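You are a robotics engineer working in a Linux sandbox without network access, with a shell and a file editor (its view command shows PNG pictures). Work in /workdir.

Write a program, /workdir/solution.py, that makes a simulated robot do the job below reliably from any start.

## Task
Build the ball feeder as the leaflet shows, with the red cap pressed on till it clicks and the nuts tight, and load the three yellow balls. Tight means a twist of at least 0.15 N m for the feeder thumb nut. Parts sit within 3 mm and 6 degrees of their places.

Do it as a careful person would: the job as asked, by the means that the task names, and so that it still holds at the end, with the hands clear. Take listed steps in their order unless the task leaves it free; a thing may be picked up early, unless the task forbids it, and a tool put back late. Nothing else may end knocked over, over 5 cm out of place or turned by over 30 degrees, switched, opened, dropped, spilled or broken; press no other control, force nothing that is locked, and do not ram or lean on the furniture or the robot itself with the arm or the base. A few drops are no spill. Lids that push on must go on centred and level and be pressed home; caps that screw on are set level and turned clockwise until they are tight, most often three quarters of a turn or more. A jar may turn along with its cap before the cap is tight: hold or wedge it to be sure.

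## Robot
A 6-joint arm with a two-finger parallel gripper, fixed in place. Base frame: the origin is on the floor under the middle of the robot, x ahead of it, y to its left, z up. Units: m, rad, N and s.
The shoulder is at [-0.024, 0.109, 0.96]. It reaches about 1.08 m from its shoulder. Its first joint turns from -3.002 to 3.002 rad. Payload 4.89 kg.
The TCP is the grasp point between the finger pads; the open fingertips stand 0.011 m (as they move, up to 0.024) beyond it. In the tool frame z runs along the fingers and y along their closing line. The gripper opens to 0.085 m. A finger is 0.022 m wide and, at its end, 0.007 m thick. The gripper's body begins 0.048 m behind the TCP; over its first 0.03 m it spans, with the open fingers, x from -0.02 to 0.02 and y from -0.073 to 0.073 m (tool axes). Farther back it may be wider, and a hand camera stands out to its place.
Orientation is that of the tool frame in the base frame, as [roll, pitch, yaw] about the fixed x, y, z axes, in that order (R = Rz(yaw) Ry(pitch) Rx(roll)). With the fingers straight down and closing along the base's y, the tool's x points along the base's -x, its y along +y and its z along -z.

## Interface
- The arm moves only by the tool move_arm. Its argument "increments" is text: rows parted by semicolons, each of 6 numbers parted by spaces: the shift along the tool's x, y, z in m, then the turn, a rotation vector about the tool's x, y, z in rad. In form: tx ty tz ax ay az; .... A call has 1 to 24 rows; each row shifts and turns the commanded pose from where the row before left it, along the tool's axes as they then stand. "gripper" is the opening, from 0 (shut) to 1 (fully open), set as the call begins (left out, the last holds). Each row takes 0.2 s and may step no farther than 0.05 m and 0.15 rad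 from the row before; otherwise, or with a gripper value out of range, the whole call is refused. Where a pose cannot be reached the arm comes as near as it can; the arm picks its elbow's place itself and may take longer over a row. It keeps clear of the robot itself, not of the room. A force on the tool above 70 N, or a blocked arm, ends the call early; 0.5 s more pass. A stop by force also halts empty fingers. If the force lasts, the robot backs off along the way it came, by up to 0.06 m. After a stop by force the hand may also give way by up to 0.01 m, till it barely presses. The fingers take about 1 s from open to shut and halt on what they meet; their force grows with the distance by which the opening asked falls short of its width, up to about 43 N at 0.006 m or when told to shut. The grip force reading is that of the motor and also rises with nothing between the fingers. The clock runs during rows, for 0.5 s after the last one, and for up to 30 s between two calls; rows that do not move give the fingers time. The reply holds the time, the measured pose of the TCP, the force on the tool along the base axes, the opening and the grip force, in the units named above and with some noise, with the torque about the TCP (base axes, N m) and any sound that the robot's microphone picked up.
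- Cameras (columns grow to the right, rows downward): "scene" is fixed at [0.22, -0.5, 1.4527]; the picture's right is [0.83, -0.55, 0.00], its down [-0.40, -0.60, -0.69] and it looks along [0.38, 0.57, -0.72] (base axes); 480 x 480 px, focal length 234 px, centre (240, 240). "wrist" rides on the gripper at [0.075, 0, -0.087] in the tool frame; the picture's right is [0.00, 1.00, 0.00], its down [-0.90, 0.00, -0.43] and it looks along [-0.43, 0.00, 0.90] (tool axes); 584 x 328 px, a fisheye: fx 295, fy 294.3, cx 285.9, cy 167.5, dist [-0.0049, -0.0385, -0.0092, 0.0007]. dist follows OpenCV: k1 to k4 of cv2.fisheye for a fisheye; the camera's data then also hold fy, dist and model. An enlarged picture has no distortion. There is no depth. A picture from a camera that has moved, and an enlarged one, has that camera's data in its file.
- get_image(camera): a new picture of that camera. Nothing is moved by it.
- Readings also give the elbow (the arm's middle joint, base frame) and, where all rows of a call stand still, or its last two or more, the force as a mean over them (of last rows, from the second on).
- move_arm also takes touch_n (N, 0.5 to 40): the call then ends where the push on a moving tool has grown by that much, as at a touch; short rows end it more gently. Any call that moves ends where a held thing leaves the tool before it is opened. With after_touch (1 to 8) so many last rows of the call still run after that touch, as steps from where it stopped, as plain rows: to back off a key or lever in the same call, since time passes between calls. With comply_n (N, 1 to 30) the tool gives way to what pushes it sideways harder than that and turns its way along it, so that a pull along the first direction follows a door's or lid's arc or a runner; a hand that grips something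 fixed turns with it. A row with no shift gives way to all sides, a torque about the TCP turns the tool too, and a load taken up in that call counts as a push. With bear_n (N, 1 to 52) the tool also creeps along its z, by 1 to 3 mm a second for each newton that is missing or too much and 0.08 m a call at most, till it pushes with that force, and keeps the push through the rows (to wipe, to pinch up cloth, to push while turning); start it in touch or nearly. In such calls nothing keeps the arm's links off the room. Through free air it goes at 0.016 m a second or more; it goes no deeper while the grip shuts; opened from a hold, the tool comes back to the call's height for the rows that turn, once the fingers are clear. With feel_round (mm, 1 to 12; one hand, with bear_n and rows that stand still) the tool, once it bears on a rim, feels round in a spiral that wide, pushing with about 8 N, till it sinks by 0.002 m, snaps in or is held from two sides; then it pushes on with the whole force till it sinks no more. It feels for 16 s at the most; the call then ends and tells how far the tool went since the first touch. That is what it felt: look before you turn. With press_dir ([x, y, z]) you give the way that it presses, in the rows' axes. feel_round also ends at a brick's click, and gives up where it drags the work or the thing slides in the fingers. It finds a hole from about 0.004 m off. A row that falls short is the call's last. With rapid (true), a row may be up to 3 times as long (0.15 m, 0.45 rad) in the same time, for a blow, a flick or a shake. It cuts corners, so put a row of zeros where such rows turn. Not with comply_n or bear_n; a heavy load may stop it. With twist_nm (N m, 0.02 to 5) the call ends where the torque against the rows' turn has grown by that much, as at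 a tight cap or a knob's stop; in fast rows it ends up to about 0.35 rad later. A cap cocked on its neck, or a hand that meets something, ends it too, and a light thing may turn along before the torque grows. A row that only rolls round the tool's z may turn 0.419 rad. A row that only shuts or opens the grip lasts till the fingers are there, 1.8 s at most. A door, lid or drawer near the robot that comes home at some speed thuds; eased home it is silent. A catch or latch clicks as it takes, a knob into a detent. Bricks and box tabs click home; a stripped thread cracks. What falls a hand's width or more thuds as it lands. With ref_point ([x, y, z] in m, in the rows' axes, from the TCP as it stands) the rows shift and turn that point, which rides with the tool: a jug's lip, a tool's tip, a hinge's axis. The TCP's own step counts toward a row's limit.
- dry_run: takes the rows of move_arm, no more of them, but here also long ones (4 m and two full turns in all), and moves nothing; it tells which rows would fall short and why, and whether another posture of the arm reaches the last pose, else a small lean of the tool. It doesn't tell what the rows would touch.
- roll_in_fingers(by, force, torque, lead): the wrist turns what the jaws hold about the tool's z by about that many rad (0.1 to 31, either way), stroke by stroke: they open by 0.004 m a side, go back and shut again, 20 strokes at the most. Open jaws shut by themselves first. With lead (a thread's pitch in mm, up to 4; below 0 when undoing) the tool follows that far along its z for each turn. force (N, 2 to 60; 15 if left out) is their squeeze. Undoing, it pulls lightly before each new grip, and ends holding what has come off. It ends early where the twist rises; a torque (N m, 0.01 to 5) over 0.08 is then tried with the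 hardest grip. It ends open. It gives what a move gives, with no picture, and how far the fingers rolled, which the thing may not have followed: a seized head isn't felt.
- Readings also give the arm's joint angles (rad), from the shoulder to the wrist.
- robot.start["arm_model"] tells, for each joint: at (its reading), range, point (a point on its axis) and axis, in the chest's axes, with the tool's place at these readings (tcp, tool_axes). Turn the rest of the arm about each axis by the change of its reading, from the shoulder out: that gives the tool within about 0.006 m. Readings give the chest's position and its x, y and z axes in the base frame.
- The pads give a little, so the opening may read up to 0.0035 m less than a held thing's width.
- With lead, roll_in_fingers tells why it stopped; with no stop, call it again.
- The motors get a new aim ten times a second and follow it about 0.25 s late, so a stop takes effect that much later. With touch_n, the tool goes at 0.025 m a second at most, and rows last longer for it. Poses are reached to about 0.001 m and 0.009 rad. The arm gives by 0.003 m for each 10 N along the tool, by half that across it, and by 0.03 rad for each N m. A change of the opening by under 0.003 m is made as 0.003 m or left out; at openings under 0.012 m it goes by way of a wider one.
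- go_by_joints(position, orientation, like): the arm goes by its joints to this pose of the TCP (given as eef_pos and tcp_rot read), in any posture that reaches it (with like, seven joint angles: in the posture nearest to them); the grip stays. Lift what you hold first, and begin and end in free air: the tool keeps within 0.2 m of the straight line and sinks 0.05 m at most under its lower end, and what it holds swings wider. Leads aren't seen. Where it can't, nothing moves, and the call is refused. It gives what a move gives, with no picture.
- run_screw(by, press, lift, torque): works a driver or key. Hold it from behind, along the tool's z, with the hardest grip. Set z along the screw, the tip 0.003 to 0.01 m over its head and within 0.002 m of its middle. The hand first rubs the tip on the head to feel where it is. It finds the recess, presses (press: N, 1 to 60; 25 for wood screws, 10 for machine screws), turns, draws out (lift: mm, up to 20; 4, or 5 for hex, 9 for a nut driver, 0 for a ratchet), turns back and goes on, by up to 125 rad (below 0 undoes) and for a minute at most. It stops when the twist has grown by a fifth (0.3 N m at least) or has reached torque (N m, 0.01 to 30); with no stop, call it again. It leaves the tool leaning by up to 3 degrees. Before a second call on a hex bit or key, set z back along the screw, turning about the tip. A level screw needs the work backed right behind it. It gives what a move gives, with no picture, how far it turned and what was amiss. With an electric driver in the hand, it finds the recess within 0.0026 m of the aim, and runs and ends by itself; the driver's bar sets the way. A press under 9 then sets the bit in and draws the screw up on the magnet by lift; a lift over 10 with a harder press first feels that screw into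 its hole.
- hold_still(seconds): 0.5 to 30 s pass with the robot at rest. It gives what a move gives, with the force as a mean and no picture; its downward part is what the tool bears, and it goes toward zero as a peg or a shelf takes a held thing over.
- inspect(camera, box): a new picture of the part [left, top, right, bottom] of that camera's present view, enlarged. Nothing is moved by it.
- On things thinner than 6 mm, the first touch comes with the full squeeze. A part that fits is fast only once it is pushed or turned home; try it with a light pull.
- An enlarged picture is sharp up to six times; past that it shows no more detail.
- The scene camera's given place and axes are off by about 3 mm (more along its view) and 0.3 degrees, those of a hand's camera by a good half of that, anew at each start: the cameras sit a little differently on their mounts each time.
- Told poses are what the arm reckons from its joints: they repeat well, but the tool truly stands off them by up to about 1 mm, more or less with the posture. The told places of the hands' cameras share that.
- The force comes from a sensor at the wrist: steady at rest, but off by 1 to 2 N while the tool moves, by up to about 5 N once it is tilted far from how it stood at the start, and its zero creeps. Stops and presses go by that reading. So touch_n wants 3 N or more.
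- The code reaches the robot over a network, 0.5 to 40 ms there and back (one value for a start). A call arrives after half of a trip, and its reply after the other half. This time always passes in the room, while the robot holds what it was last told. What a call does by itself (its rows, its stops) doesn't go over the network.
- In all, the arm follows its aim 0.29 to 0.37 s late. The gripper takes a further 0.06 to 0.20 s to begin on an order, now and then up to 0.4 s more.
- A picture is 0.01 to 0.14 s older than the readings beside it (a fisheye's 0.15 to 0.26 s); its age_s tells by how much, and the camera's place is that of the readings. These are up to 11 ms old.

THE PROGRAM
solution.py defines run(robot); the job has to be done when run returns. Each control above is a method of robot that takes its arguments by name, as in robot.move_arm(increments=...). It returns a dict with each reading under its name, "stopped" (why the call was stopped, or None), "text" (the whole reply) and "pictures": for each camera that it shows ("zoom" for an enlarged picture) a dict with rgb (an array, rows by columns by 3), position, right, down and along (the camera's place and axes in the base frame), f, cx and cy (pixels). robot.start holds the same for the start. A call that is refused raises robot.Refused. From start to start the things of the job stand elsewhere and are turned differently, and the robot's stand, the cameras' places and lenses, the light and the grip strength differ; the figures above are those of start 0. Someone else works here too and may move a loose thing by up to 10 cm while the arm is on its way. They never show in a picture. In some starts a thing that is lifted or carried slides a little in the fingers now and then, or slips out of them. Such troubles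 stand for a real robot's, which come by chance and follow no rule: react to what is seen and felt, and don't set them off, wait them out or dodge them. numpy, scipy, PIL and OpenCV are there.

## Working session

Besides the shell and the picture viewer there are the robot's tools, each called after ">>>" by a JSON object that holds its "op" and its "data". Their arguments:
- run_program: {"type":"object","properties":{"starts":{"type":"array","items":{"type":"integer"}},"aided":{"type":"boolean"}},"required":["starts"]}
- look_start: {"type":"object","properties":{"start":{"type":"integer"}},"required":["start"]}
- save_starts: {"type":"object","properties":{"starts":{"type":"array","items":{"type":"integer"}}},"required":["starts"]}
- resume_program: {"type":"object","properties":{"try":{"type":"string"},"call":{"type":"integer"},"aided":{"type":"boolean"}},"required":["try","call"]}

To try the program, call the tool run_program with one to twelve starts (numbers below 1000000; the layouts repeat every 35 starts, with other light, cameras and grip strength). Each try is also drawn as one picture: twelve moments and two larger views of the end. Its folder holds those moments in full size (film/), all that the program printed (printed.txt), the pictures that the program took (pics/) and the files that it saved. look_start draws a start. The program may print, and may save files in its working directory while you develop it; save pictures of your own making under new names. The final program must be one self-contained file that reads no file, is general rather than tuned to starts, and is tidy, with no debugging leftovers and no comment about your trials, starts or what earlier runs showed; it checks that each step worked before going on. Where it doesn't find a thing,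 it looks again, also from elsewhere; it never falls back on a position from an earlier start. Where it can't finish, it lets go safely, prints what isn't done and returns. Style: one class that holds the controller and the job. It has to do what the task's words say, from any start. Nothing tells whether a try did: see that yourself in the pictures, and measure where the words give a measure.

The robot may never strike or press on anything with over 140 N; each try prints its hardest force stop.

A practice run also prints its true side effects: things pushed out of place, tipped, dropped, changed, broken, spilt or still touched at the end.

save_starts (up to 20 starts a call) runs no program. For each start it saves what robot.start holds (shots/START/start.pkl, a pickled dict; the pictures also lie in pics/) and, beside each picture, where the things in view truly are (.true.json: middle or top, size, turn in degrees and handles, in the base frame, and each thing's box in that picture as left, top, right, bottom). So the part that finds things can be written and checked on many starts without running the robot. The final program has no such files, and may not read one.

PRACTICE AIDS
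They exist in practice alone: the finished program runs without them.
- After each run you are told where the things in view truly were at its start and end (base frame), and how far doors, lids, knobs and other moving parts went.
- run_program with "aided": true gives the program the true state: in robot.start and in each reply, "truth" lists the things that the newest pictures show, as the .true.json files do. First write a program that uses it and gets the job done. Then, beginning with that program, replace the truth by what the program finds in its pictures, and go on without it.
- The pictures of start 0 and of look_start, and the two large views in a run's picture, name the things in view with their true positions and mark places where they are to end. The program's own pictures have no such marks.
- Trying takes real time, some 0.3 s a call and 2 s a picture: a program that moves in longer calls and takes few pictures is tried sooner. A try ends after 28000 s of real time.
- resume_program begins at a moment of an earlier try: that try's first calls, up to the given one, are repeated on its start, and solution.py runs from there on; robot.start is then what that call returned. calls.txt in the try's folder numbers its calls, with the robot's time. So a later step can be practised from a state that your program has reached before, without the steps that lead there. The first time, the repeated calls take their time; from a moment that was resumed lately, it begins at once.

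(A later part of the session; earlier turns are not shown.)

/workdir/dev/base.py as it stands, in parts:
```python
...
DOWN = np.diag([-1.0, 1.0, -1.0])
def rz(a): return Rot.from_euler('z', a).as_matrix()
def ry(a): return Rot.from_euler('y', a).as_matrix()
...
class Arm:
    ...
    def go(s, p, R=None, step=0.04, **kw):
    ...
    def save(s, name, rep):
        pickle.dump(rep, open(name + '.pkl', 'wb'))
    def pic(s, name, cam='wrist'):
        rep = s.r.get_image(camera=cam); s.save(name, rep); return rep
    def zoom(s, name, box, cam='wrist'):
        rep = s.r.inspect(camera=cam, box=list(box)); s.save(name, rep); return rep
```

>>> {"op": "run_program", "data": {"starts": [0], "aided": true}}

```text
start 0: the program ran to its end; ended at 4 s after 5 calls; force stops 0; side effects: none; picture: runs/003_start0/film.png
truly, at the start (base frame, m): feeder base middle [0.605, 0.154, 0.809], turned -96.0 degrees; gear motor middle [0.678, 0.539, 0.801], turned -78.0 degrees; ball chute middle [0.491, -0.094, 0.764], turned 94.0 degrees; lower deck middle [0.508, 0.365, 0.757], turned -90.0 degrees; pocket disc middle [0.47, 0.55, 0.757], turned 149.0 degrees; top deck middle [0.688, 0.364, 0.756], turned -90.0 degrees; long spacer middle [0.686, 0.0, 0.779], turned -90.0 degrees; short spacer middle [0.498, -0.012, 0.769], turned 150.0 degrees; feeder ball middle [0.51, -0.24, 0.768], turned -90.0 degrees; long spacer middle [0.686, -0.05, 0.779], turned -90.0 degrees; short spacer middle [0.471, 0.047, 0.747], turned -164.0 degrees; feeder ball middle [0.584, -0.24, 0.768], turned -90.0 degrees; long spacer middle [0.686, -0.1, 0.779], turned -90.0 degrees; short spacer middle [0.551, -0.029, 0.769], turned 43.0 degrees; feeder ball middle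 [0.718, -0.253, 0.768], turned 44.0 degrees; feeder tube middle [0.683, -0.168, 0.788], turned -90.0 degrees
truly, at the end (base frame, m): feeder base middle [0.605, 0.154, 0.809], turned -96.0 degrees; gear motor middle [0.678, 0.539, 0.801], turned -78.0 degrees; ball chute middle [0.491, -0.094, 0.764], turned 94.0 degrees; lower deck middle [0.508, 0.365, 0.757], turned -90.0 degrees; pocket disc middle [0.47, 0.55, 0.757], turned 149.0 degrees; top deck middle [0.688, 0.364, 0.756], turned -90.0 degrees; long spacer middle [0.686, 0.0, 0.779], turned -90.0 degrees; short spacer middle [0.498, -0.012, 0.769], turned 150.0 degrees; feeder ball middle [0.51, -0.24, 0.768], turned -90.0 degrees; long spacer middle [0.686, -0.05, 0.779], turned -90.0 degrees; short spacer middle [0.471, 0.047, 0.747], turned -164.0 degrees; feeder ball middle [0.584, -0.24, 0.768], turned -90.0 degrees; long spacer middle [0.686, -0.1, 0.779], turned -90.0 degrees; short spacer middle [0.551, -0.029, 0.769], turned 43.0 degrees; feeder ball middle [0.718, -0.253, 0.768], turned 44.0 degrees; feeder tube middle [0.683, -0.168, 0.788], turned -90.0 degrees
w': -96.0, 'tilt': 0, 'foot_top_z': [0.74, 0.878]}, {'name': 'gear motor', 'centre': [0.678, 0.539, 0.801], 'size': [0.035, 0.035, 0.107], 'yaw': -78.0, 'tilt': 0, 'foot_top_z': [0.748, 0.855]}, {'name': 'ball chute', 'centre': [0.491, -0.094, 0.764], 'size': [0.079, 0.062, 0.032], 'yaw': 94.0, 'tilt': 0, 'foot_top_z': [0.748, 0.78]}, {'name': 'lower deck', 'centre': [0.508, 0.365, 0.757], 'size': [0.152, 0.146, 0.019], 'yaw': -90.0, 'tilt': 0, 'foot_top_z': [0.748, 0.767]}, {'name': 'pocket disc', 'centre': [0.47, 0.55, 0.757], 'size': [0.13, 0.13, 0.018], 'yaw': 149.0, 'tilt': 0, 'foot_top_z': [0.748, 0.766]}, {'name': 'top deck',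 'centre': [0.688, 0.364, 0.756], 'size': [0.152, 0.146, 0.017], 'yaw': -90.0, 'tilt': 0, 'foot_top_z': [0.748, 0.765]}, {'name': 'long spacer', 'centre': [0.686, 0.0, 0.779], 'size': [0.015, 0.015, 0.062], 'yaw': -90.0, 'tilt': 0, 'foot_top_z': [0.748, 0.81]}, {'name': 'short spacer', 'centre': [0.498, -0.012, 0.769], 'size': [0.015, 0.015, 0.042], 'yaw': 150.0, 'tilt': 0, 'foot_top_z': [0.748, 0.79]}, {'name': 'feeder ball', 'centre': [0.51, -0.24, 0.768], 'size': [0.04, 0.04, 0.04], 'yaw': -90.0, 'tilt': 0, 'foot_top_z': [0.748, 0.788]}, {'name': 'long spacer', 'centre': [0.686, -0.05, 0.779], 'size': [0.015, 0.015, 0.062], 'yaw': -90.0, 'tilt': 0, 'foot_top_z': [0.748, 0.81]}, {'name': 'short spacer', 'centre': [0.471, 0.047, 0.747], 'size': [0.015, 0.015, 0.042], 'yaw': -164.0, 'tilt': 90, 'foot_top_z': [0.737, 0.757]}, {'name': 'feeder ball', 'centre': [0.584, -0.24, 0.768], 'size': [0.04, 0.04, 0.04], 'yaw': -90.0, 'tilt': 0, 'foot_top_z': [0.748, 0.788]}, {'name': 'long spacer', 'centre': [0.686, -0.1, 0.779], 'size': [0.015, 0.015, 0.062], 'yaw': -90.0, 'tilt': 0, 'foot_top_z': [0.748, 0.81]}, {'name': 'short spacer', 'centre': [0.551, -0.029, 0.769], 'size': [0.015, 0.015, 0.042], 'yaw': 43.0, 'tilt': 0, 'foot_top_z': [0.748, 0.79]}, {'name': 'feeder ball', 'centre': [0.718, -0.253, 0.768], 'size': [0.04, 0.04, 0.04], 'yaw': 44.0, 'tilt': 0, 'foot_top_z': [0.748, 0.788]}, {'name': 'feeder tube', 'centre': [0.683, -0.168, 0.788], 'size': [0.049, 0.049, 0.08], 'yaw': -90.0, 'tilt': 0, 'foot_top_z': [0.748, 0.828]}]
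1.54 times; it has an f, cx and cy of its own
{'position': array([0.5533, 0.1495, 1.0416]), 'right': array([-1.2e-03,  1.0e+00,  2.0e-04]), 'down': array([5.907e-01, 6.000e-04, 8.069e-01]), 'along': array([ 0.8069,  0.0011, -0.5907]), 'f': 454.4, 'cx': 281.4, 'cy': 310.5, 'age_s': 0.186, 'rgb': (584, 584, 3)}
```

```bash
cd /workdir; ls -R runs/003_start0; cat runs/003_start0/calls.txt; cut -c1-400 runs/003_start0/printed.txt; ls
```

```text
runs/003_start0:
a.pkl
b.pkl
c.pkl
calls.txt
film
film.png
pics
printed.txt
solution.py

runs/003_start0/film:
00_0s.png
01_0s.png
02_0s.png
03_0s.png
04_0s.png
05_0s.png
06_4s.png
07_4s.png
08_4s.png
09_4s.png
10_4s.png
11_4s.png

runs/003_start0/pics:
000_scene.json
000_scene.png
000_wrist.json
000_wrist.png
002_wrist.json
002_wrist.png
004_wrist.json
004_wrist.png
005_zoom.json
005_zoom.png
1 2.4 s move_arm
2 2.4 s get_image
3 3.8 s move_arm
4 3.8 s get_image
5 3.8 s inspect
t: 2.4
eef_pos: [0.5505, 0.1491, 1.0798]
tcp_rot: [3.14, -0.002, -3.14]
force: [0.0, 0.9, 0.3]
ft_torque: [-0.14, -0.02, 0.02]
opening: 0.0851
gripper_force: 0.1
joint angles: [0.03, 0.019, 0.0, 1.712, 1.73, 1.569, 0.028]
elbow: [0.0679, 0.0069, 1.3851]
joints allow a turn about the tool's z of: [2.967, -2.967]
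chest position: [0.0001, 0.0001, 0.96]
chest axes: [[1.0, -0.0001, -0.0001], [0.0001, 1.0, 0.0], [0.0001, 0.0, 1.0]]
dict_keys(['stopped', 'text', 't', 'eef_pos', 'tcp_rot', 'force', 'ft_torque', 'opening', 'gripper_force', 'joint angles', 'elbow', "joints allow a turn about the tool's z of", 'chest position', 'chest axes', 'truth', 'pictures']) dict_keys([])
taken
dict_keys(['stopped', 'text', 'taken', 'truth', 'pictures'])
[{'name': 'feeder base', 'centre': [0.605, 0.154, 0.809], 'size': [0.19, 0.176, 0.138], 'yaw': -96.0, 'tilt': 0, 'foot_top_z': [0.74, 0.878]}, {'name': 'gear motor', 'centre': [0.678, 0.539, 0.801], 'size': [0.035, 0.035, 0.107], 'yaw': -78.0, 'tilt': 0, 'foot_top_z': [0.748, 0.855]}, {'name': 'ball chute', 'centre': [0.491, -0.094, 0.764], 'size': [0.079, 0.062, 0.032], 'yaw': 94.0, 'tilt': 0, 'f
1.54 times; it has an f, cx and cy of its own
{'position': array([0.5533, 0.1495, 1.0416]), 'right': array([-1.2e-03,  1.0e+00,  2.0e-04]), 'down': array([5.907e-01, 6.000e-04, 8.069e-01]), 'along': array([ 0.8069,  0.0011, -0.5907]), 'f': 454.4, 'cx': 281.4, 'cy': 310.5, 'age_s': 0.186, 'rgb': (584, 584, 3)}
dev
pics
runs
shots
solution.py
start0
```

View /workdir/runs/003_start0/pics/004_wrist.png

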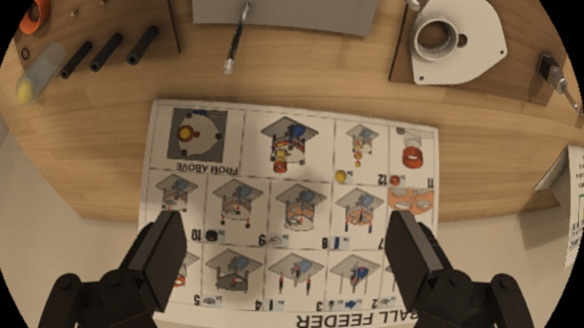

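View /workdir/runs/003_start0/pics/005_zoom.png

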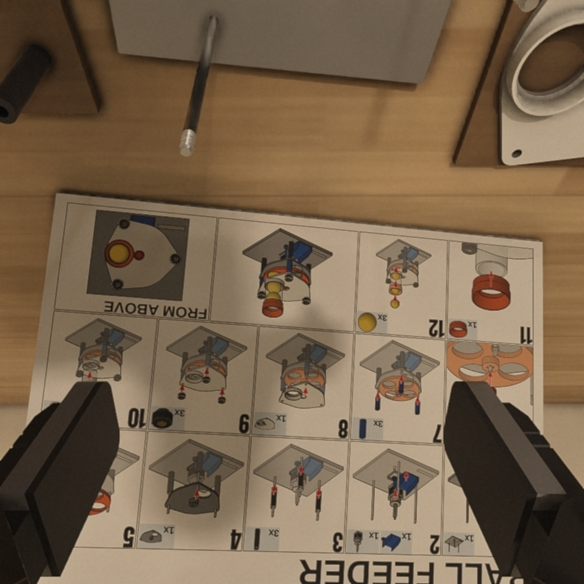

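View /workdir/runs/003_start0/pics/002_wrist.png

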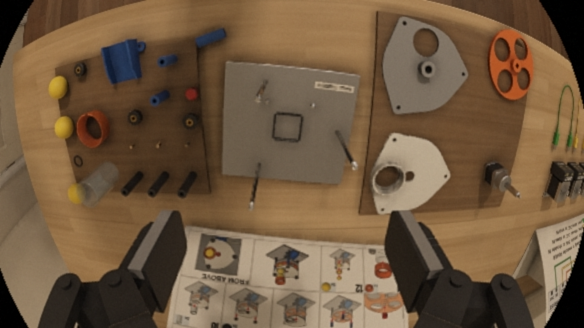

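```bash
cd /workdir; cat >> dev/base.py <<'E'
def project(c, P):
    P = np.asarray(P, float) - c['position']
    x, y, z = P @ c['right'], P @ c['down'], P @ c['along']
    if c.get('model') == 'fisheye':
        r = np.hypot(x, y); t = np.arctan2(r, z); k = c['dist']
        td = t * (1 + k[0] * t**2 + k[1] * t**4 + k[2] * t**6 + k[3] * t**8)
        s = td / np.maximum(r, 1e-12)
        return np.stack([c['f'] * x * s + c['cx'], c['fy'] * y * s + c['cy']], -1)
    return np.stack([c['f'] * x / z + c['cx'], c['f'] * y / z + c['cy']], -1)
def ray(c, uv):
    uv = np.asarray(uv, float)
    x = (uv[..., 0] - c['cx']) / c['f']; y = (uv[..., 1] - c['cy']) / c.get('fy', c['f'])
    if c.get('model') == 'fisheye':
        td = np.hypot(x, y); t = td.copy(); k = c['dist']
        for _ in range(20):
            t = td / (1 + k[0] * t**2 + k[1] * t**4 + k[2] * t**6 + k[3] * t**8)
        s = np.sin(t) / np.maximum(td, 1e-12); x, y, z = x * s, y * s, np.cos(t)
    else:
        z = np.ones_like(x)
    d = x[..., None] * c['right'] + y[..., None] * c['down'] + z[..., None] * c['along']
    return d / np.linalg.norm(d, axis=-1, keepdims=True)
def hit(c, uv, z):
    d = ray(c, uv)
    return c['position'] + d * ((z - c['position'][2]) / d[..., 2])[..., None]
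E
cat > solution.py <<'E'
exec(open('/workdir/dev/base.py').read())
def run(robot):
    a = Arm(robot)
    r = a.go([0.55, 0.15, 1.08], DOWN)
    a.go([0.66, 0.15, 1.04], ry(-0.95) @ DOWN)
    r = a.pic('b')
    for y0 in (20, 70, 120):
        for x0 in (160, 210, 260, 310, 360):
            a.zoom('c', [x0, y0, x0 + 80, y0 + 80])
E
```

```text
(no output)
```

>>> {"op": "run_program", "data": {"starts": [0]}}

```text
start 0: the program ran to its end; ended at 5 s after 18 calls; force stops 0; side effects: none; picture: runs/004_start0/film.png
truly, at the start (base frame, m): feeder base middle [0.605, 0.154, 0.809], turned -96.0 degrees; gear motor middle [0.678, 0.539, 0.801], turned -78.0 degrees; ball chute middle [0.491, -0.094, 0.764], turned 94.0 degrees; lower deck middle [0.508, 0.365, 0.757], turned -90.0 degrees; pocket disc middle [0.47, 0.55, 0.757], turned 149.0 degrees; top deck middle [0.688, 0.364, 0.756], turned -90.0 degrees; long spacer middle [0.686, 0.0, 0.779], turned -90.0 degrees; short spacer middle [0.498, -0.012, 0.769], turned 150.0 degrees; feeder ball middle [0.51, -0.24, 0.768], turned -90.0 degrees; long spacer middle [0.686, -0.05, 0.779], turned -90.0 degrees; short spacer middle [0.471, 0.047, 0.747], turned -164.0 degrees; feeder ball middle [0.584, -0.24, 0.768], turned -90.0 degrees; long spacer middle [0.686, -0.1, 0.779], turned -90.0 degrees; short spacer middle [0.551, -0.029, 0.769], turned 43.0 degrees; feeder ball middle [0.718, -0.253, 0.768], turned 44.0 degrees; feeder tube middle [0.683, -0.168, 0.788], turned -90.0 degrees
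truly, at the end (base frame, m): feeder base middle [0.605, 0.154, 0.809], turned -96.0 degrees; gear motor middle [0.678, 0.539, 0.801], turned -78.0 degrees; ball chute middle [0.491, -0.094, 0.764], turned 94.0 degrees; lower deck middle [0.508, 0.365, 0.757], turned -90.0 degrees; pocket disc middle [0.47, 0.55, 0.757], turned 149.0 degrees; top deck middle [0.688, 0.364, 0.756], turned -90.0 degrees; long spacer middle [0.686, 0.0, 0.779], turned -90.0 degrees; short spacer middle [0.498, -0.012, 0.769], turned 150.0 degrees; feeder ball middle [0.51, -0.24, 0.768], turned -90.0 degrees; long spacer middle [0.686, -0.05, 0.779], turned -90.0 degrees; short spacer middle [0.471, 0.047, 0.747], turned -164.0 degrees; feeder ball middle [0.584, -0.24, 0.768], turned -90.0 degrees; long spacer middle [0.686, -0.1, 0.779], turned -90.0 degrees; short spacer middle [0.551, -0.029, 0.769], turned 43.0 degrees; feeder ball middle [0.718, -0.253, 0.768], turned 44.0 degrees; feeder tube middle [0.683, -0.168, 0.788], turned -90.0 degrees
```

```bash
cd /workdir; ls runs/004_start0/pics; python3 -c "
from PIL import Image
im=Image.open('runs/004_start0/pics/003_wrist.png').rotate(180).resize((1168,656),Image.LANCZOS); im.save('/tmp/a.png')"
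```

```text
000_scene.json
000_scene.png
000_wrist.json
000_wrist.png
003_wrist.json
003_wrist.png
004_zoom.json
004_zoom.png
005_zoom.json
005_zoom.png
006_zoom.json
006_zoom.png
007_zoom.json
007_zoom.png
008_zoom.json
008_zoom.png
009_zoom.json
009_zoom.png
010_zoom.json
010_zoom.png
011_zoom.json
011_zoom.png
012_zoom.json
012_zoom.png
013_zoom.json
013_zoom.png
014_zoom.json
014_zoom.png
015_zoom.json
015_zoom.png
016_zoom.json
016_zoom.png
017_zoom.json
017_zoom.png
018_zoom.json
018_zoom.png
```

View /tmp/a.png

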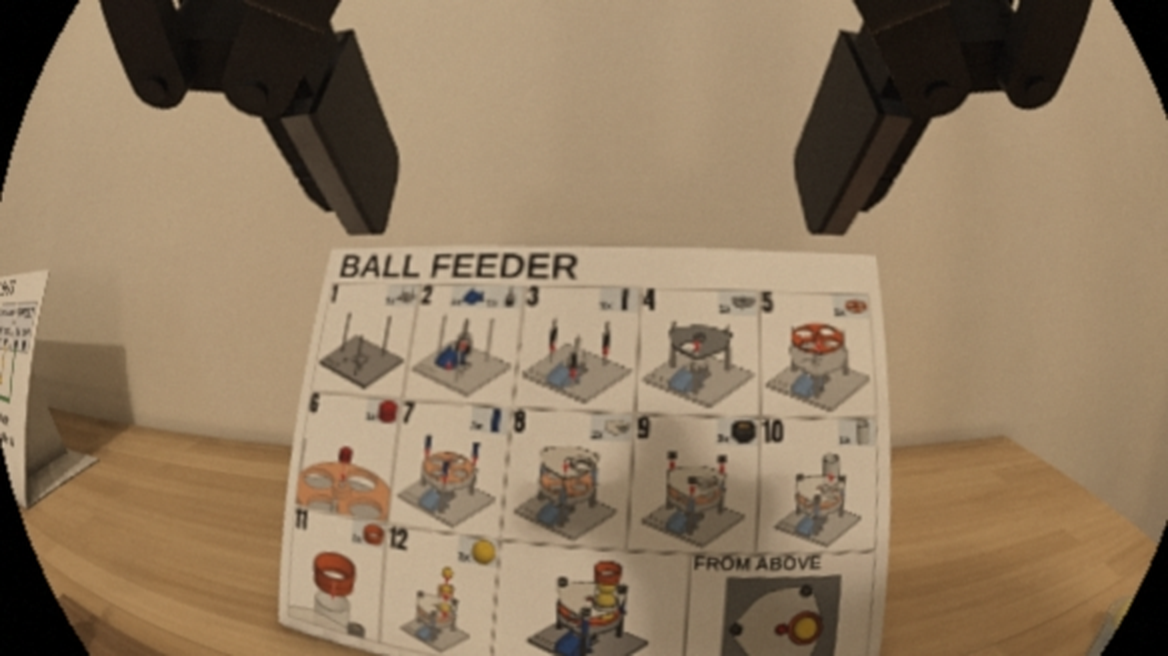

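```bash
cd /workdir; cat > solution.py <<'E'
exec(open('/workdir/dev/base.py').read())
def run(robot):
    a = Arm(robot)
    r = a.go([0.55, 0.15, 1.08], DOWN)
    a.go([0.66, 0.15, 1.04], ry(-0.95) @ DOWN)
    r = a.pic('b')
    for X, Y in [(362,340),(462,340),(575,345),(698,350),(818,355),(345,460),(450,465),(570,475),(695,485),(818,490)]:
        u, v = 584 - X / 2, 328 - Y / 2
        a.zoom('c', [int(u - 36), int(v - 36), int(u + 36), int(v + 36)])
    a.go([0.66, 0.15, 1.00], ry(-0.75) @ DOWN)
    r2 = a.pic('b2')
    c = r['pictures']['wrist']; c2 = r2['pictures']['wrist']
    for X, Y in [(332,575),(440,590),(595,610),(785,620)]:
        u, v = 584 - X / 2, 328 - Y / 2
        u, v = project(c2, hit(c, [u, v], 0.785))
        a.zoom('c', [int(u - 45), int(v - 45), int(u + 45), int(v + 45)])
E
```

```text
(no output)
```

>>> {"op": "run_program", "data": {"starts": [0]}}

```text
start 0: the program ran to its end; ended at 6 s after 19 calls; force stops 0; side effects: none; picture: runs/005_start0/film.png
truly, at the start (base frame, m): feeder base middle [0.605, 0.154, 0.809], turned -96.0 degrees; gear motor middle [0.678, 0.539, 0.801], turned -78.0 degrees; ball chute middle [0.491, -0.094, 0.764], turned 94.0 degrees; lower deck middle [0.508, 0.365, 0.757], turned -90.0 degrees; pocket disc middle [0.47, 0.55, 0.757], turned 149.0 degrees; top deck middle [0.688, 0.364, 0.756], turned -90.0 degrees; long spacer middle [0.686, 0.0, 0.779], turned -90.0 degrees; short spacer middle [0.498, -0.012, 0.769], turned 150.0 degrees; feeder ball middle [0.51, -0.24, 0.768], turned -90.0 degrees; long spacer middle [0.686, -0.05, 0.779], turned -90.0 degrees; short spacer middle [0.471, 0.047, 0.747], turned -164.0 degrees; feeder ball middle [0.584, -0.24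, 0.768], turned -90.0 degrees; long spacer middle [0.686, -0.1, 0.779], turned -90.0 degrees; short spacer middle [0.551, -0.029, 0.769], turned 43.0 degrees; feeder ball middle [0.718, -0.253, 0.768], turned 44.0 degrees; feeder tube middle [0.683, -0.168, 0.788], turned -90.0 degrees
truly, at the end (base frame, m): feeder base middle [0.605, 0.154, 0.809], turned -96.0 degrees; gear motor middle [0.678, 0.539, 0.801], turned -78.0 degrees; ball chute middle [0.491, -0.094, 0.764], turned 94.0 degrees; lower deck middle [0.508, 0.365, 0.757], turned -90.0 degrees; pocket disc middle [0.47, 0.55, 0.757], turned 149.0 degrees; top deck middle [0.688, 0.364, 0.756], turned -90.0 degrees; long spacer middle [0.686, 0.0, 0.779], turned -90.0 degrees; short spacer middle [0.498, -0.012, 0.769], turned 150.0 degrees; feeder ball middle [0.51, -0.24, 0.768], turned -90.0 degrees; long spacer middle [0.686, -0.05, 0.779], turned -90.0 degrees; short spacer middle [0.471, 0.047, 0.747], turned -164.0 degrees; feeder ball middle [0.584, -0.24, 0.768], turned -90.0 degrees; long spacer middle [0.686, -0.1, 0.779], turned -90.0 degrees; short spacer middle [0.551, -0.029, 0.769], turned 43.0 degrees; feeder ball middle [0.718, -0.253, 0.768], turned 44.0 degrees; feeder tube middle [0.683, -0.168, 0.788], turned -90.0 degrees
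```

```bash
cd /workdir; cat > dev/mont.py <<'E'
import sys
from PIL import Image
# mont.py out cols size rot files...
out, cols, size, rot = sys.argv[1], int(sys.argv[2]), int(sys.argv[3]), int(sys.argv[4])
ims=[Image.open(f).convert('RGB').rotate(rot) for f in sys.argv[5:]]
ims=[im.resize((size,int(size*im.height/im.width)),Image.LANCZOS) for im in ims]
h=max(i.height for i in ims)
W=Image.new('RGB',(size*cols,h*((len(ims)+cols-1)//cols)))
for i,im in enumerate(ims): W.paste(im,((i%cols)*size,(i//cols)*h))
W.save(out)
E
d=$(ls -d runs/* | tail -1); ls $d/pics/*zoom.png | wc -l; python3 dev/mont.py /tmp/a.png 3 584 180 $(ls $d/pics/*zoom.png | head -6); python3 dev/mont.py /tmp/b.png 3 584 180 $(ls $d/pics/*zoom.png | tail -8| head -6);  python3 dev/mont.py /tmp/c.png 2 800 180 $(ls $d/pics/*zoom.png | tail -2)
```

```text
14
```

View /tmp/a.png

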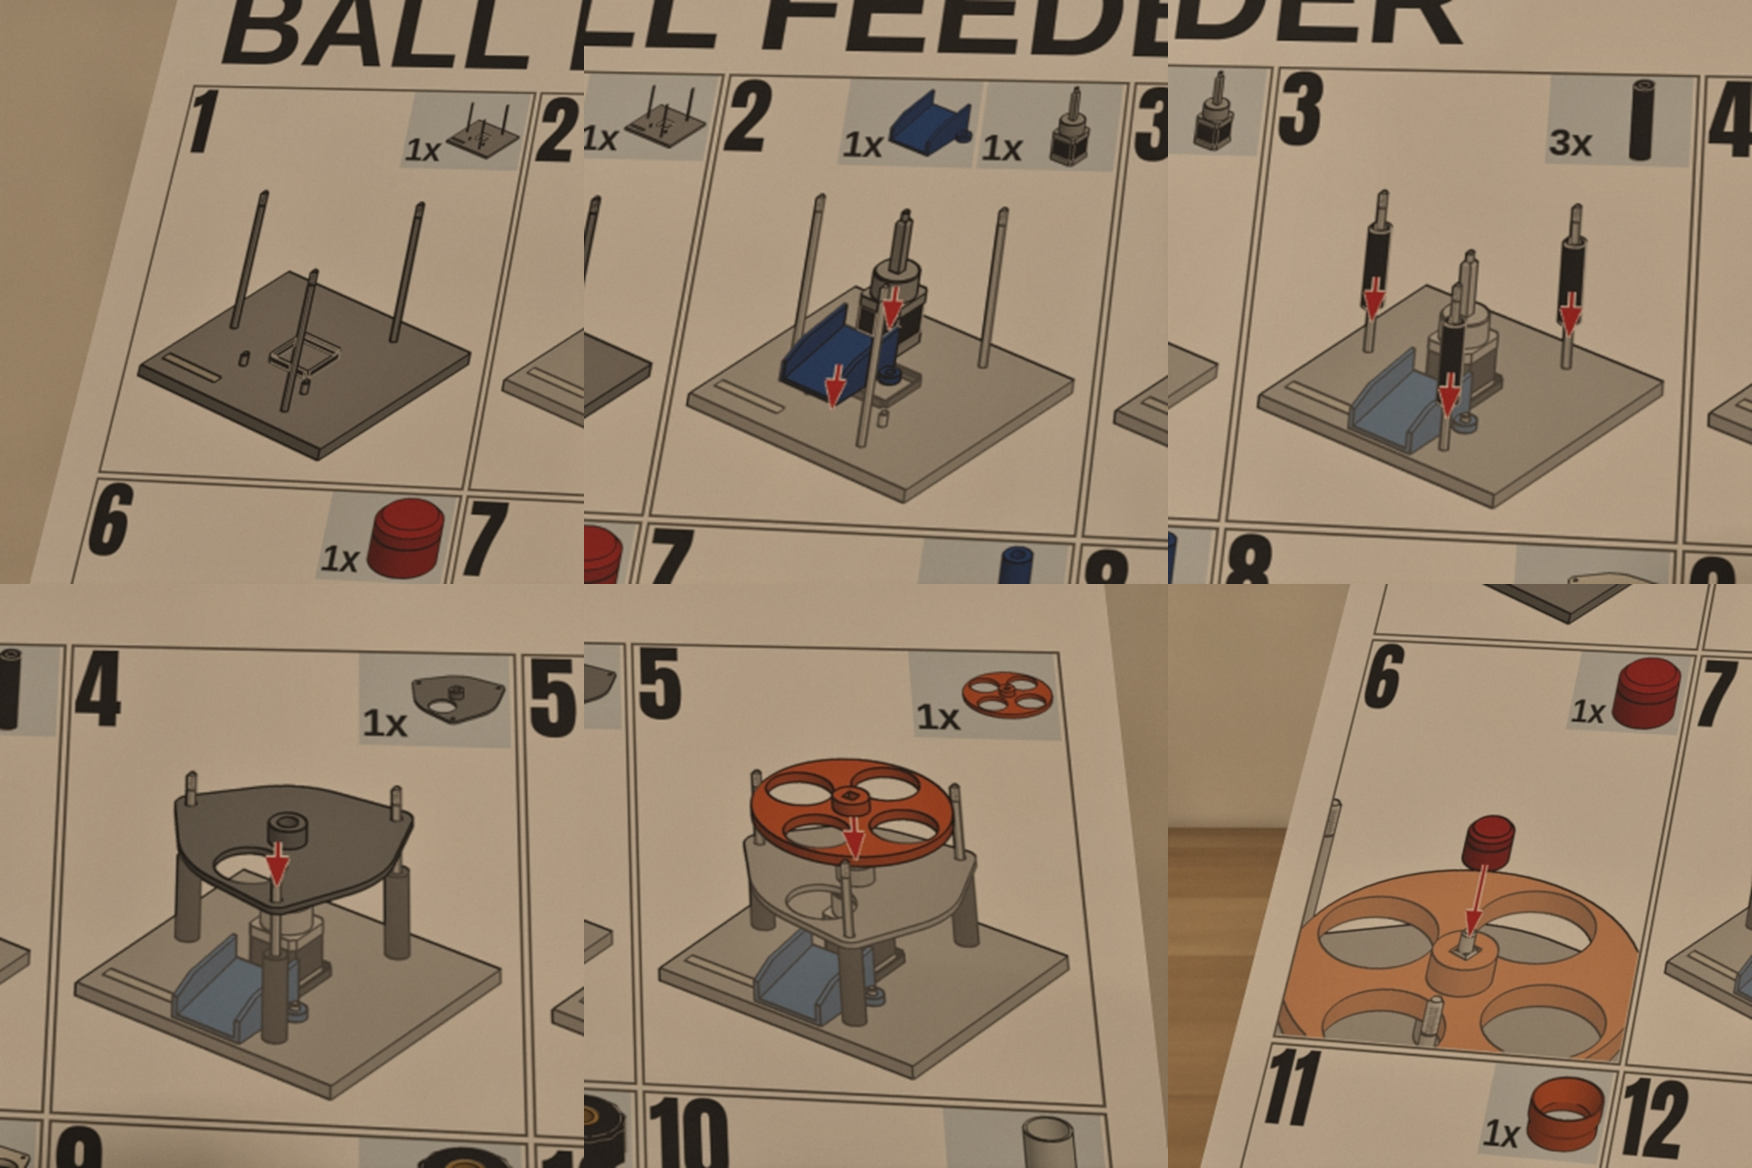

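View /tmp/b.png

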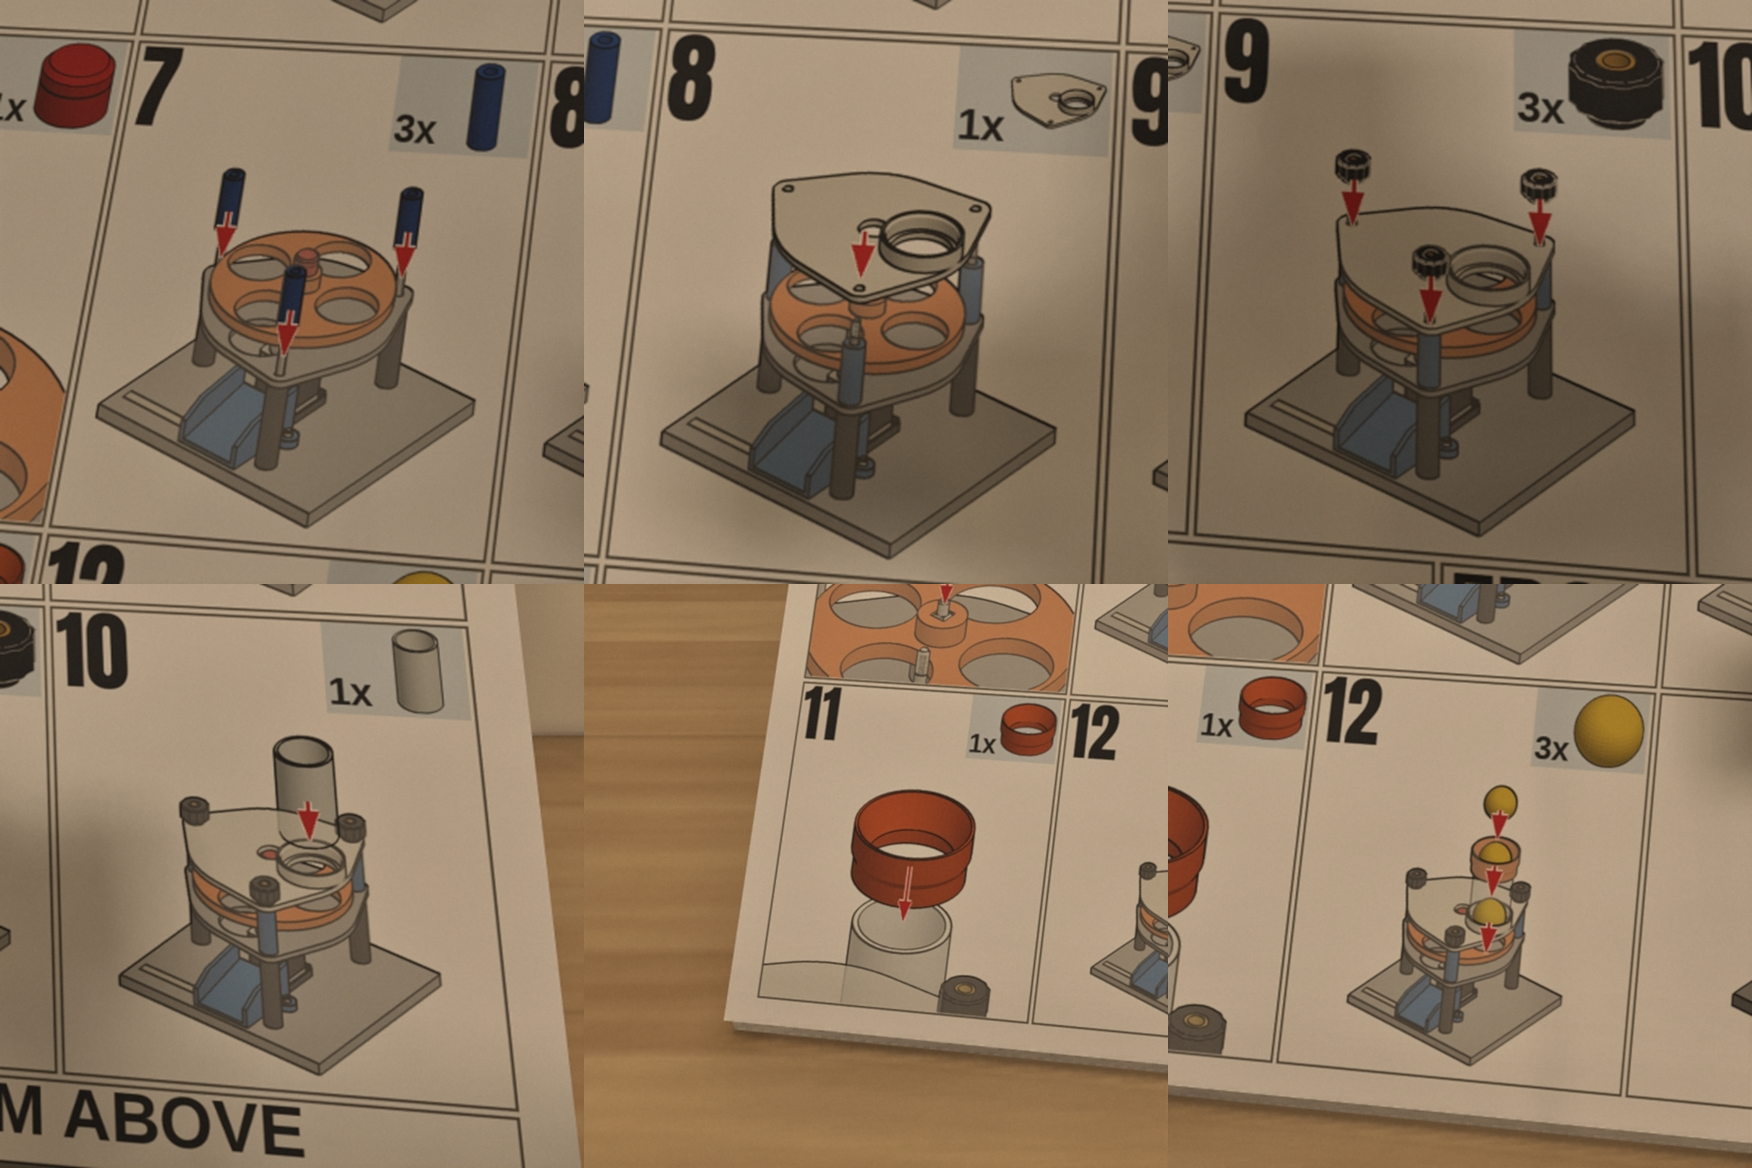

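View /tmp/c.png

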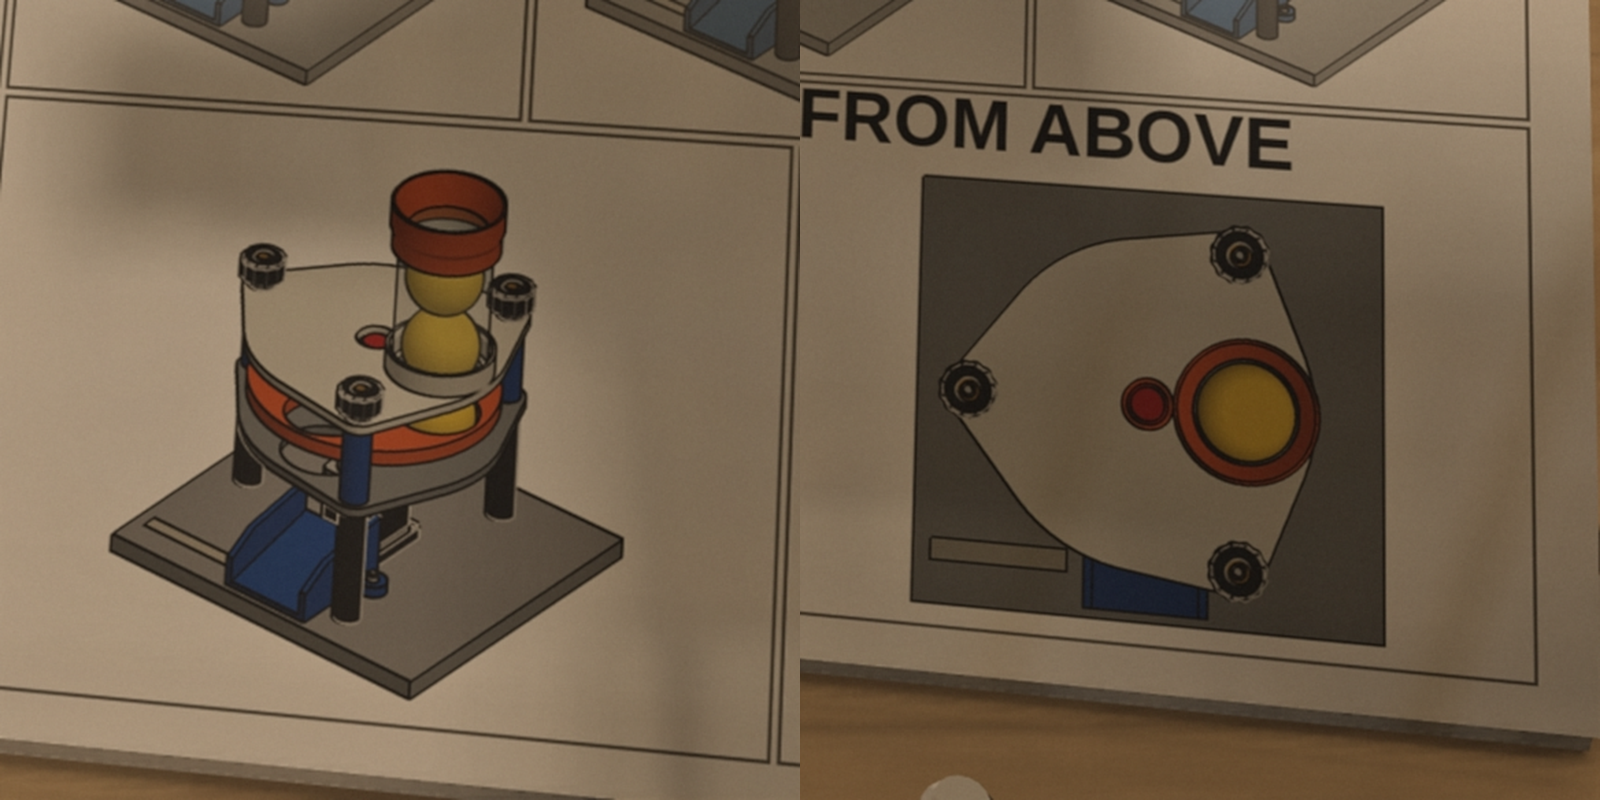

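```bash
cd /workdir
cat >> dev/base.py <<'E'
CAM = np.array([0.075, 0, -0.087])
def look(a, name, P, dist, elev, az, half, pic=False):
    """camera aimed at P from dist, tilted elev from vertical, heading az"""
    P = np.array(P, float)
    R = rz(az) @ ry(0.446 - elev - 0.1) @ DOWN
    d = rz(az) @ np.array([math.sin(elev), 0, -math.cos(elev)])
    a.go(P - d * dist - R @ CAM, R)
    c = a.r.start['pictures']['wrist']; c = dict(c)
    Rm = Rot.from_euler('xyz', a.last['tcp_rot']).as_matrix()
    c.update(position=np.array(a.last['eef_pos']) + Rm @ CAM, right=Rm @ [0, 1, 0], down=Rm @ [-0.902, 0, -0.4317], along=Rm @ [-0.4317, 0, 0.902])
    u, v = project(c, P); h = 295 * half / dist
    a.r.hold_still(seconds=0.5)
    if pic: a.pic(name + '_w')
    return a.zoom(name, [int(u - h), max(0, int(v - h)), int(u + h), int(v + h)])
E
cat > solution.py <<'E'
exec(open('/workdir/dev/base.py').read())
def run(robot):
    a = Arm(robot)
    a.go([0.5, 0.15, 1.08], DOWN)
    look(a, 'base', [0.605, 0.154, 0.75], 0.3, 0, 0, 0.11, True)
    look(a, 'small', [0.59, -0.11, 0.75], 0.36, 0, 0, 0.17, True)
    look(a, 'chute', [0.491, -0.094, 0.76], 0.2, 0, 0, 0.05)
    look(a, 'chute2', [0.491, -0.094, 0.76], 0.2, 0.7, 0, 0.05)
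    look(a, 'chute3', [0.491, -0.094, 0.76], 0.2, 0.7, 1.57, 0.05)
    a.go([0.5, 0.15, 1.08], DOWN)
    look(a, 'lower', [0.508, 0.365, 0.755], 0.25, 0, 0, 0.085)
    look(a, 'lower2', [0.508, 0.365, 0.755], 0.25, 0.9, 0, 0.085)
    look(a, 'disc', [0.47, 0.55, 0.755], 0.25, 0, 0, 0.075)
    look(a, 'disc2', [0.47, 0.55, 0.755], 0.25, 0.9, 0, 0.075)
    look(a, 'top', [0.688, 0.364, 0.755], 0.25, 0, 0, 0.085)
    look(a, 'top2', [0.688, 0.364, 0.755], 0.25, 0.9, 0, 0.085)
    look(a, 'motor', [0.678, 0.539, 0.8], 0.22, 0, 0, 0.035)
    look(a, 'motor2', [0.678, 0.539, 0.8], 0.25, 1.0, 0, 0.06)
    a.go([0.5, 0.15, 1.08], DOWN)
    look(a, 'base2', [0.605, 0.154, 0.79], 0.3, 0.9, 0, 0.11)
E
```

```text
(no output)
```

>>> {"op": "run_program", "data": {"starts": [0]}}

```text
start 0: the program ran to its end; ended at 52 s after 47 calls; force stops 0; side effects: none; picture: runs/006_start0/film.png
truly, at the start (base frame, m): feeder base middle [0.605, 0.154, 0.809], turned -96.0 degrees; gear motor middle [0.678, 0.539, 0.801], turned -78.0 degrees; ball chute middle [0.491, -0.094, 0.764], turned 94.0 degrees; lower deck middle [0.508, 0.365, 0.757], turned -90.0 degrees; pocket disc middle [0.47, 0.55, 0.757], turned 149.0 degrees; top deck middle [0.688, 0.364, 0.756], turned -90.0 degrees; long spacer middle [0.686, 0.0, 0.779], turned -90.0 degrees; short spacer middle [0.498, -0.012, 0.769], turned 150.0 degrees; feeder ball middle [0.51, -0.24, 0.768], turned -90.0 degrees; long spacer middle [0.686, -0.05, 0.779], turned -90.0 degrees; short spacer middle [0.471, 0.047, 0.747], turned -164.0 degrees; feeder ball middle [0.584, -0.24, 0.768], turned -90.0 degrees; long spacer middle [0.686, -0.1, 0.779], turned -90.0 degrees; short spacer middle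 [0.551, -0.029, 0.769], turned 43.0 degrees; feeder ball middle [0.718, -0.253, 0.768], turned 44.0 degrees; feeder tube middle [0.683, -0.168, 0.788], turned -90.0 degrees
truly, at the end (base frame, m): feeder base middle [0.605, 0.154, 0.809], turned -96.0 degrees; gear motor middle [0.678, 0.539, 0.801], turned -78.0 degrees; ball chute middle [0.491, -0.094, 0.764], turned 94.0 degrees; lower deck middle [0.508, 0.365, 0.757], turned -90.0 degrees; pocket disc middle [0.47, 0.55, 0.757], turned 149.0 degrees; top deck middle [0.688, 0.364, 0.756], turned -90.0 degrees; long spacer middle [0.686, 0.0, 0.779], turned -90.0 degrees; short spacer middle [0.498, -0.012, 0.769], turned 150.0 degrees; feeder ball middle [0.51, -0.24, 0.768], turned -90.0 degrees; long spacer middle [0.686, -0.05, 0.779], turned -90.0 degrees; short spacer middle [0.471, 0.047, 0.747], turned -164.0 degrees; feeder ball middle [0.584, -0.24, 0.768], turned -90.0 degrees; long spacer middle [0.686, -0.1, 0.779], turned -90.0 degrees; short spacer middle [0.551, -0.029, 0.769], turned 43.0 degrees; feeder ball middle [0.718, -0.253, 0.768], turned 44.0 degrees; feeder tube middle [0.683, -0.168, 0.788], turned -90.0 degrees
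```

```bash
cd /workdir; d=$(ls -d runs/* | tail -1); echo $d; ls $d/pics/*zoom.png | wc -l; python3 dev/mont.py /tmp/a.png 2 800 0 $(ls $d/pics/*zoom.png | head -2); python3 dev/mont.py /tmp/b.png 3 584 0 $(ls $d/pics/*zoom.png | tail -12| head -6);  python3 dev/mont.py /tmp/c.png 3 584 0 $(ls $d/pics/*zoom.png | tail -6)
```

```text
runs/006_start0
14
```

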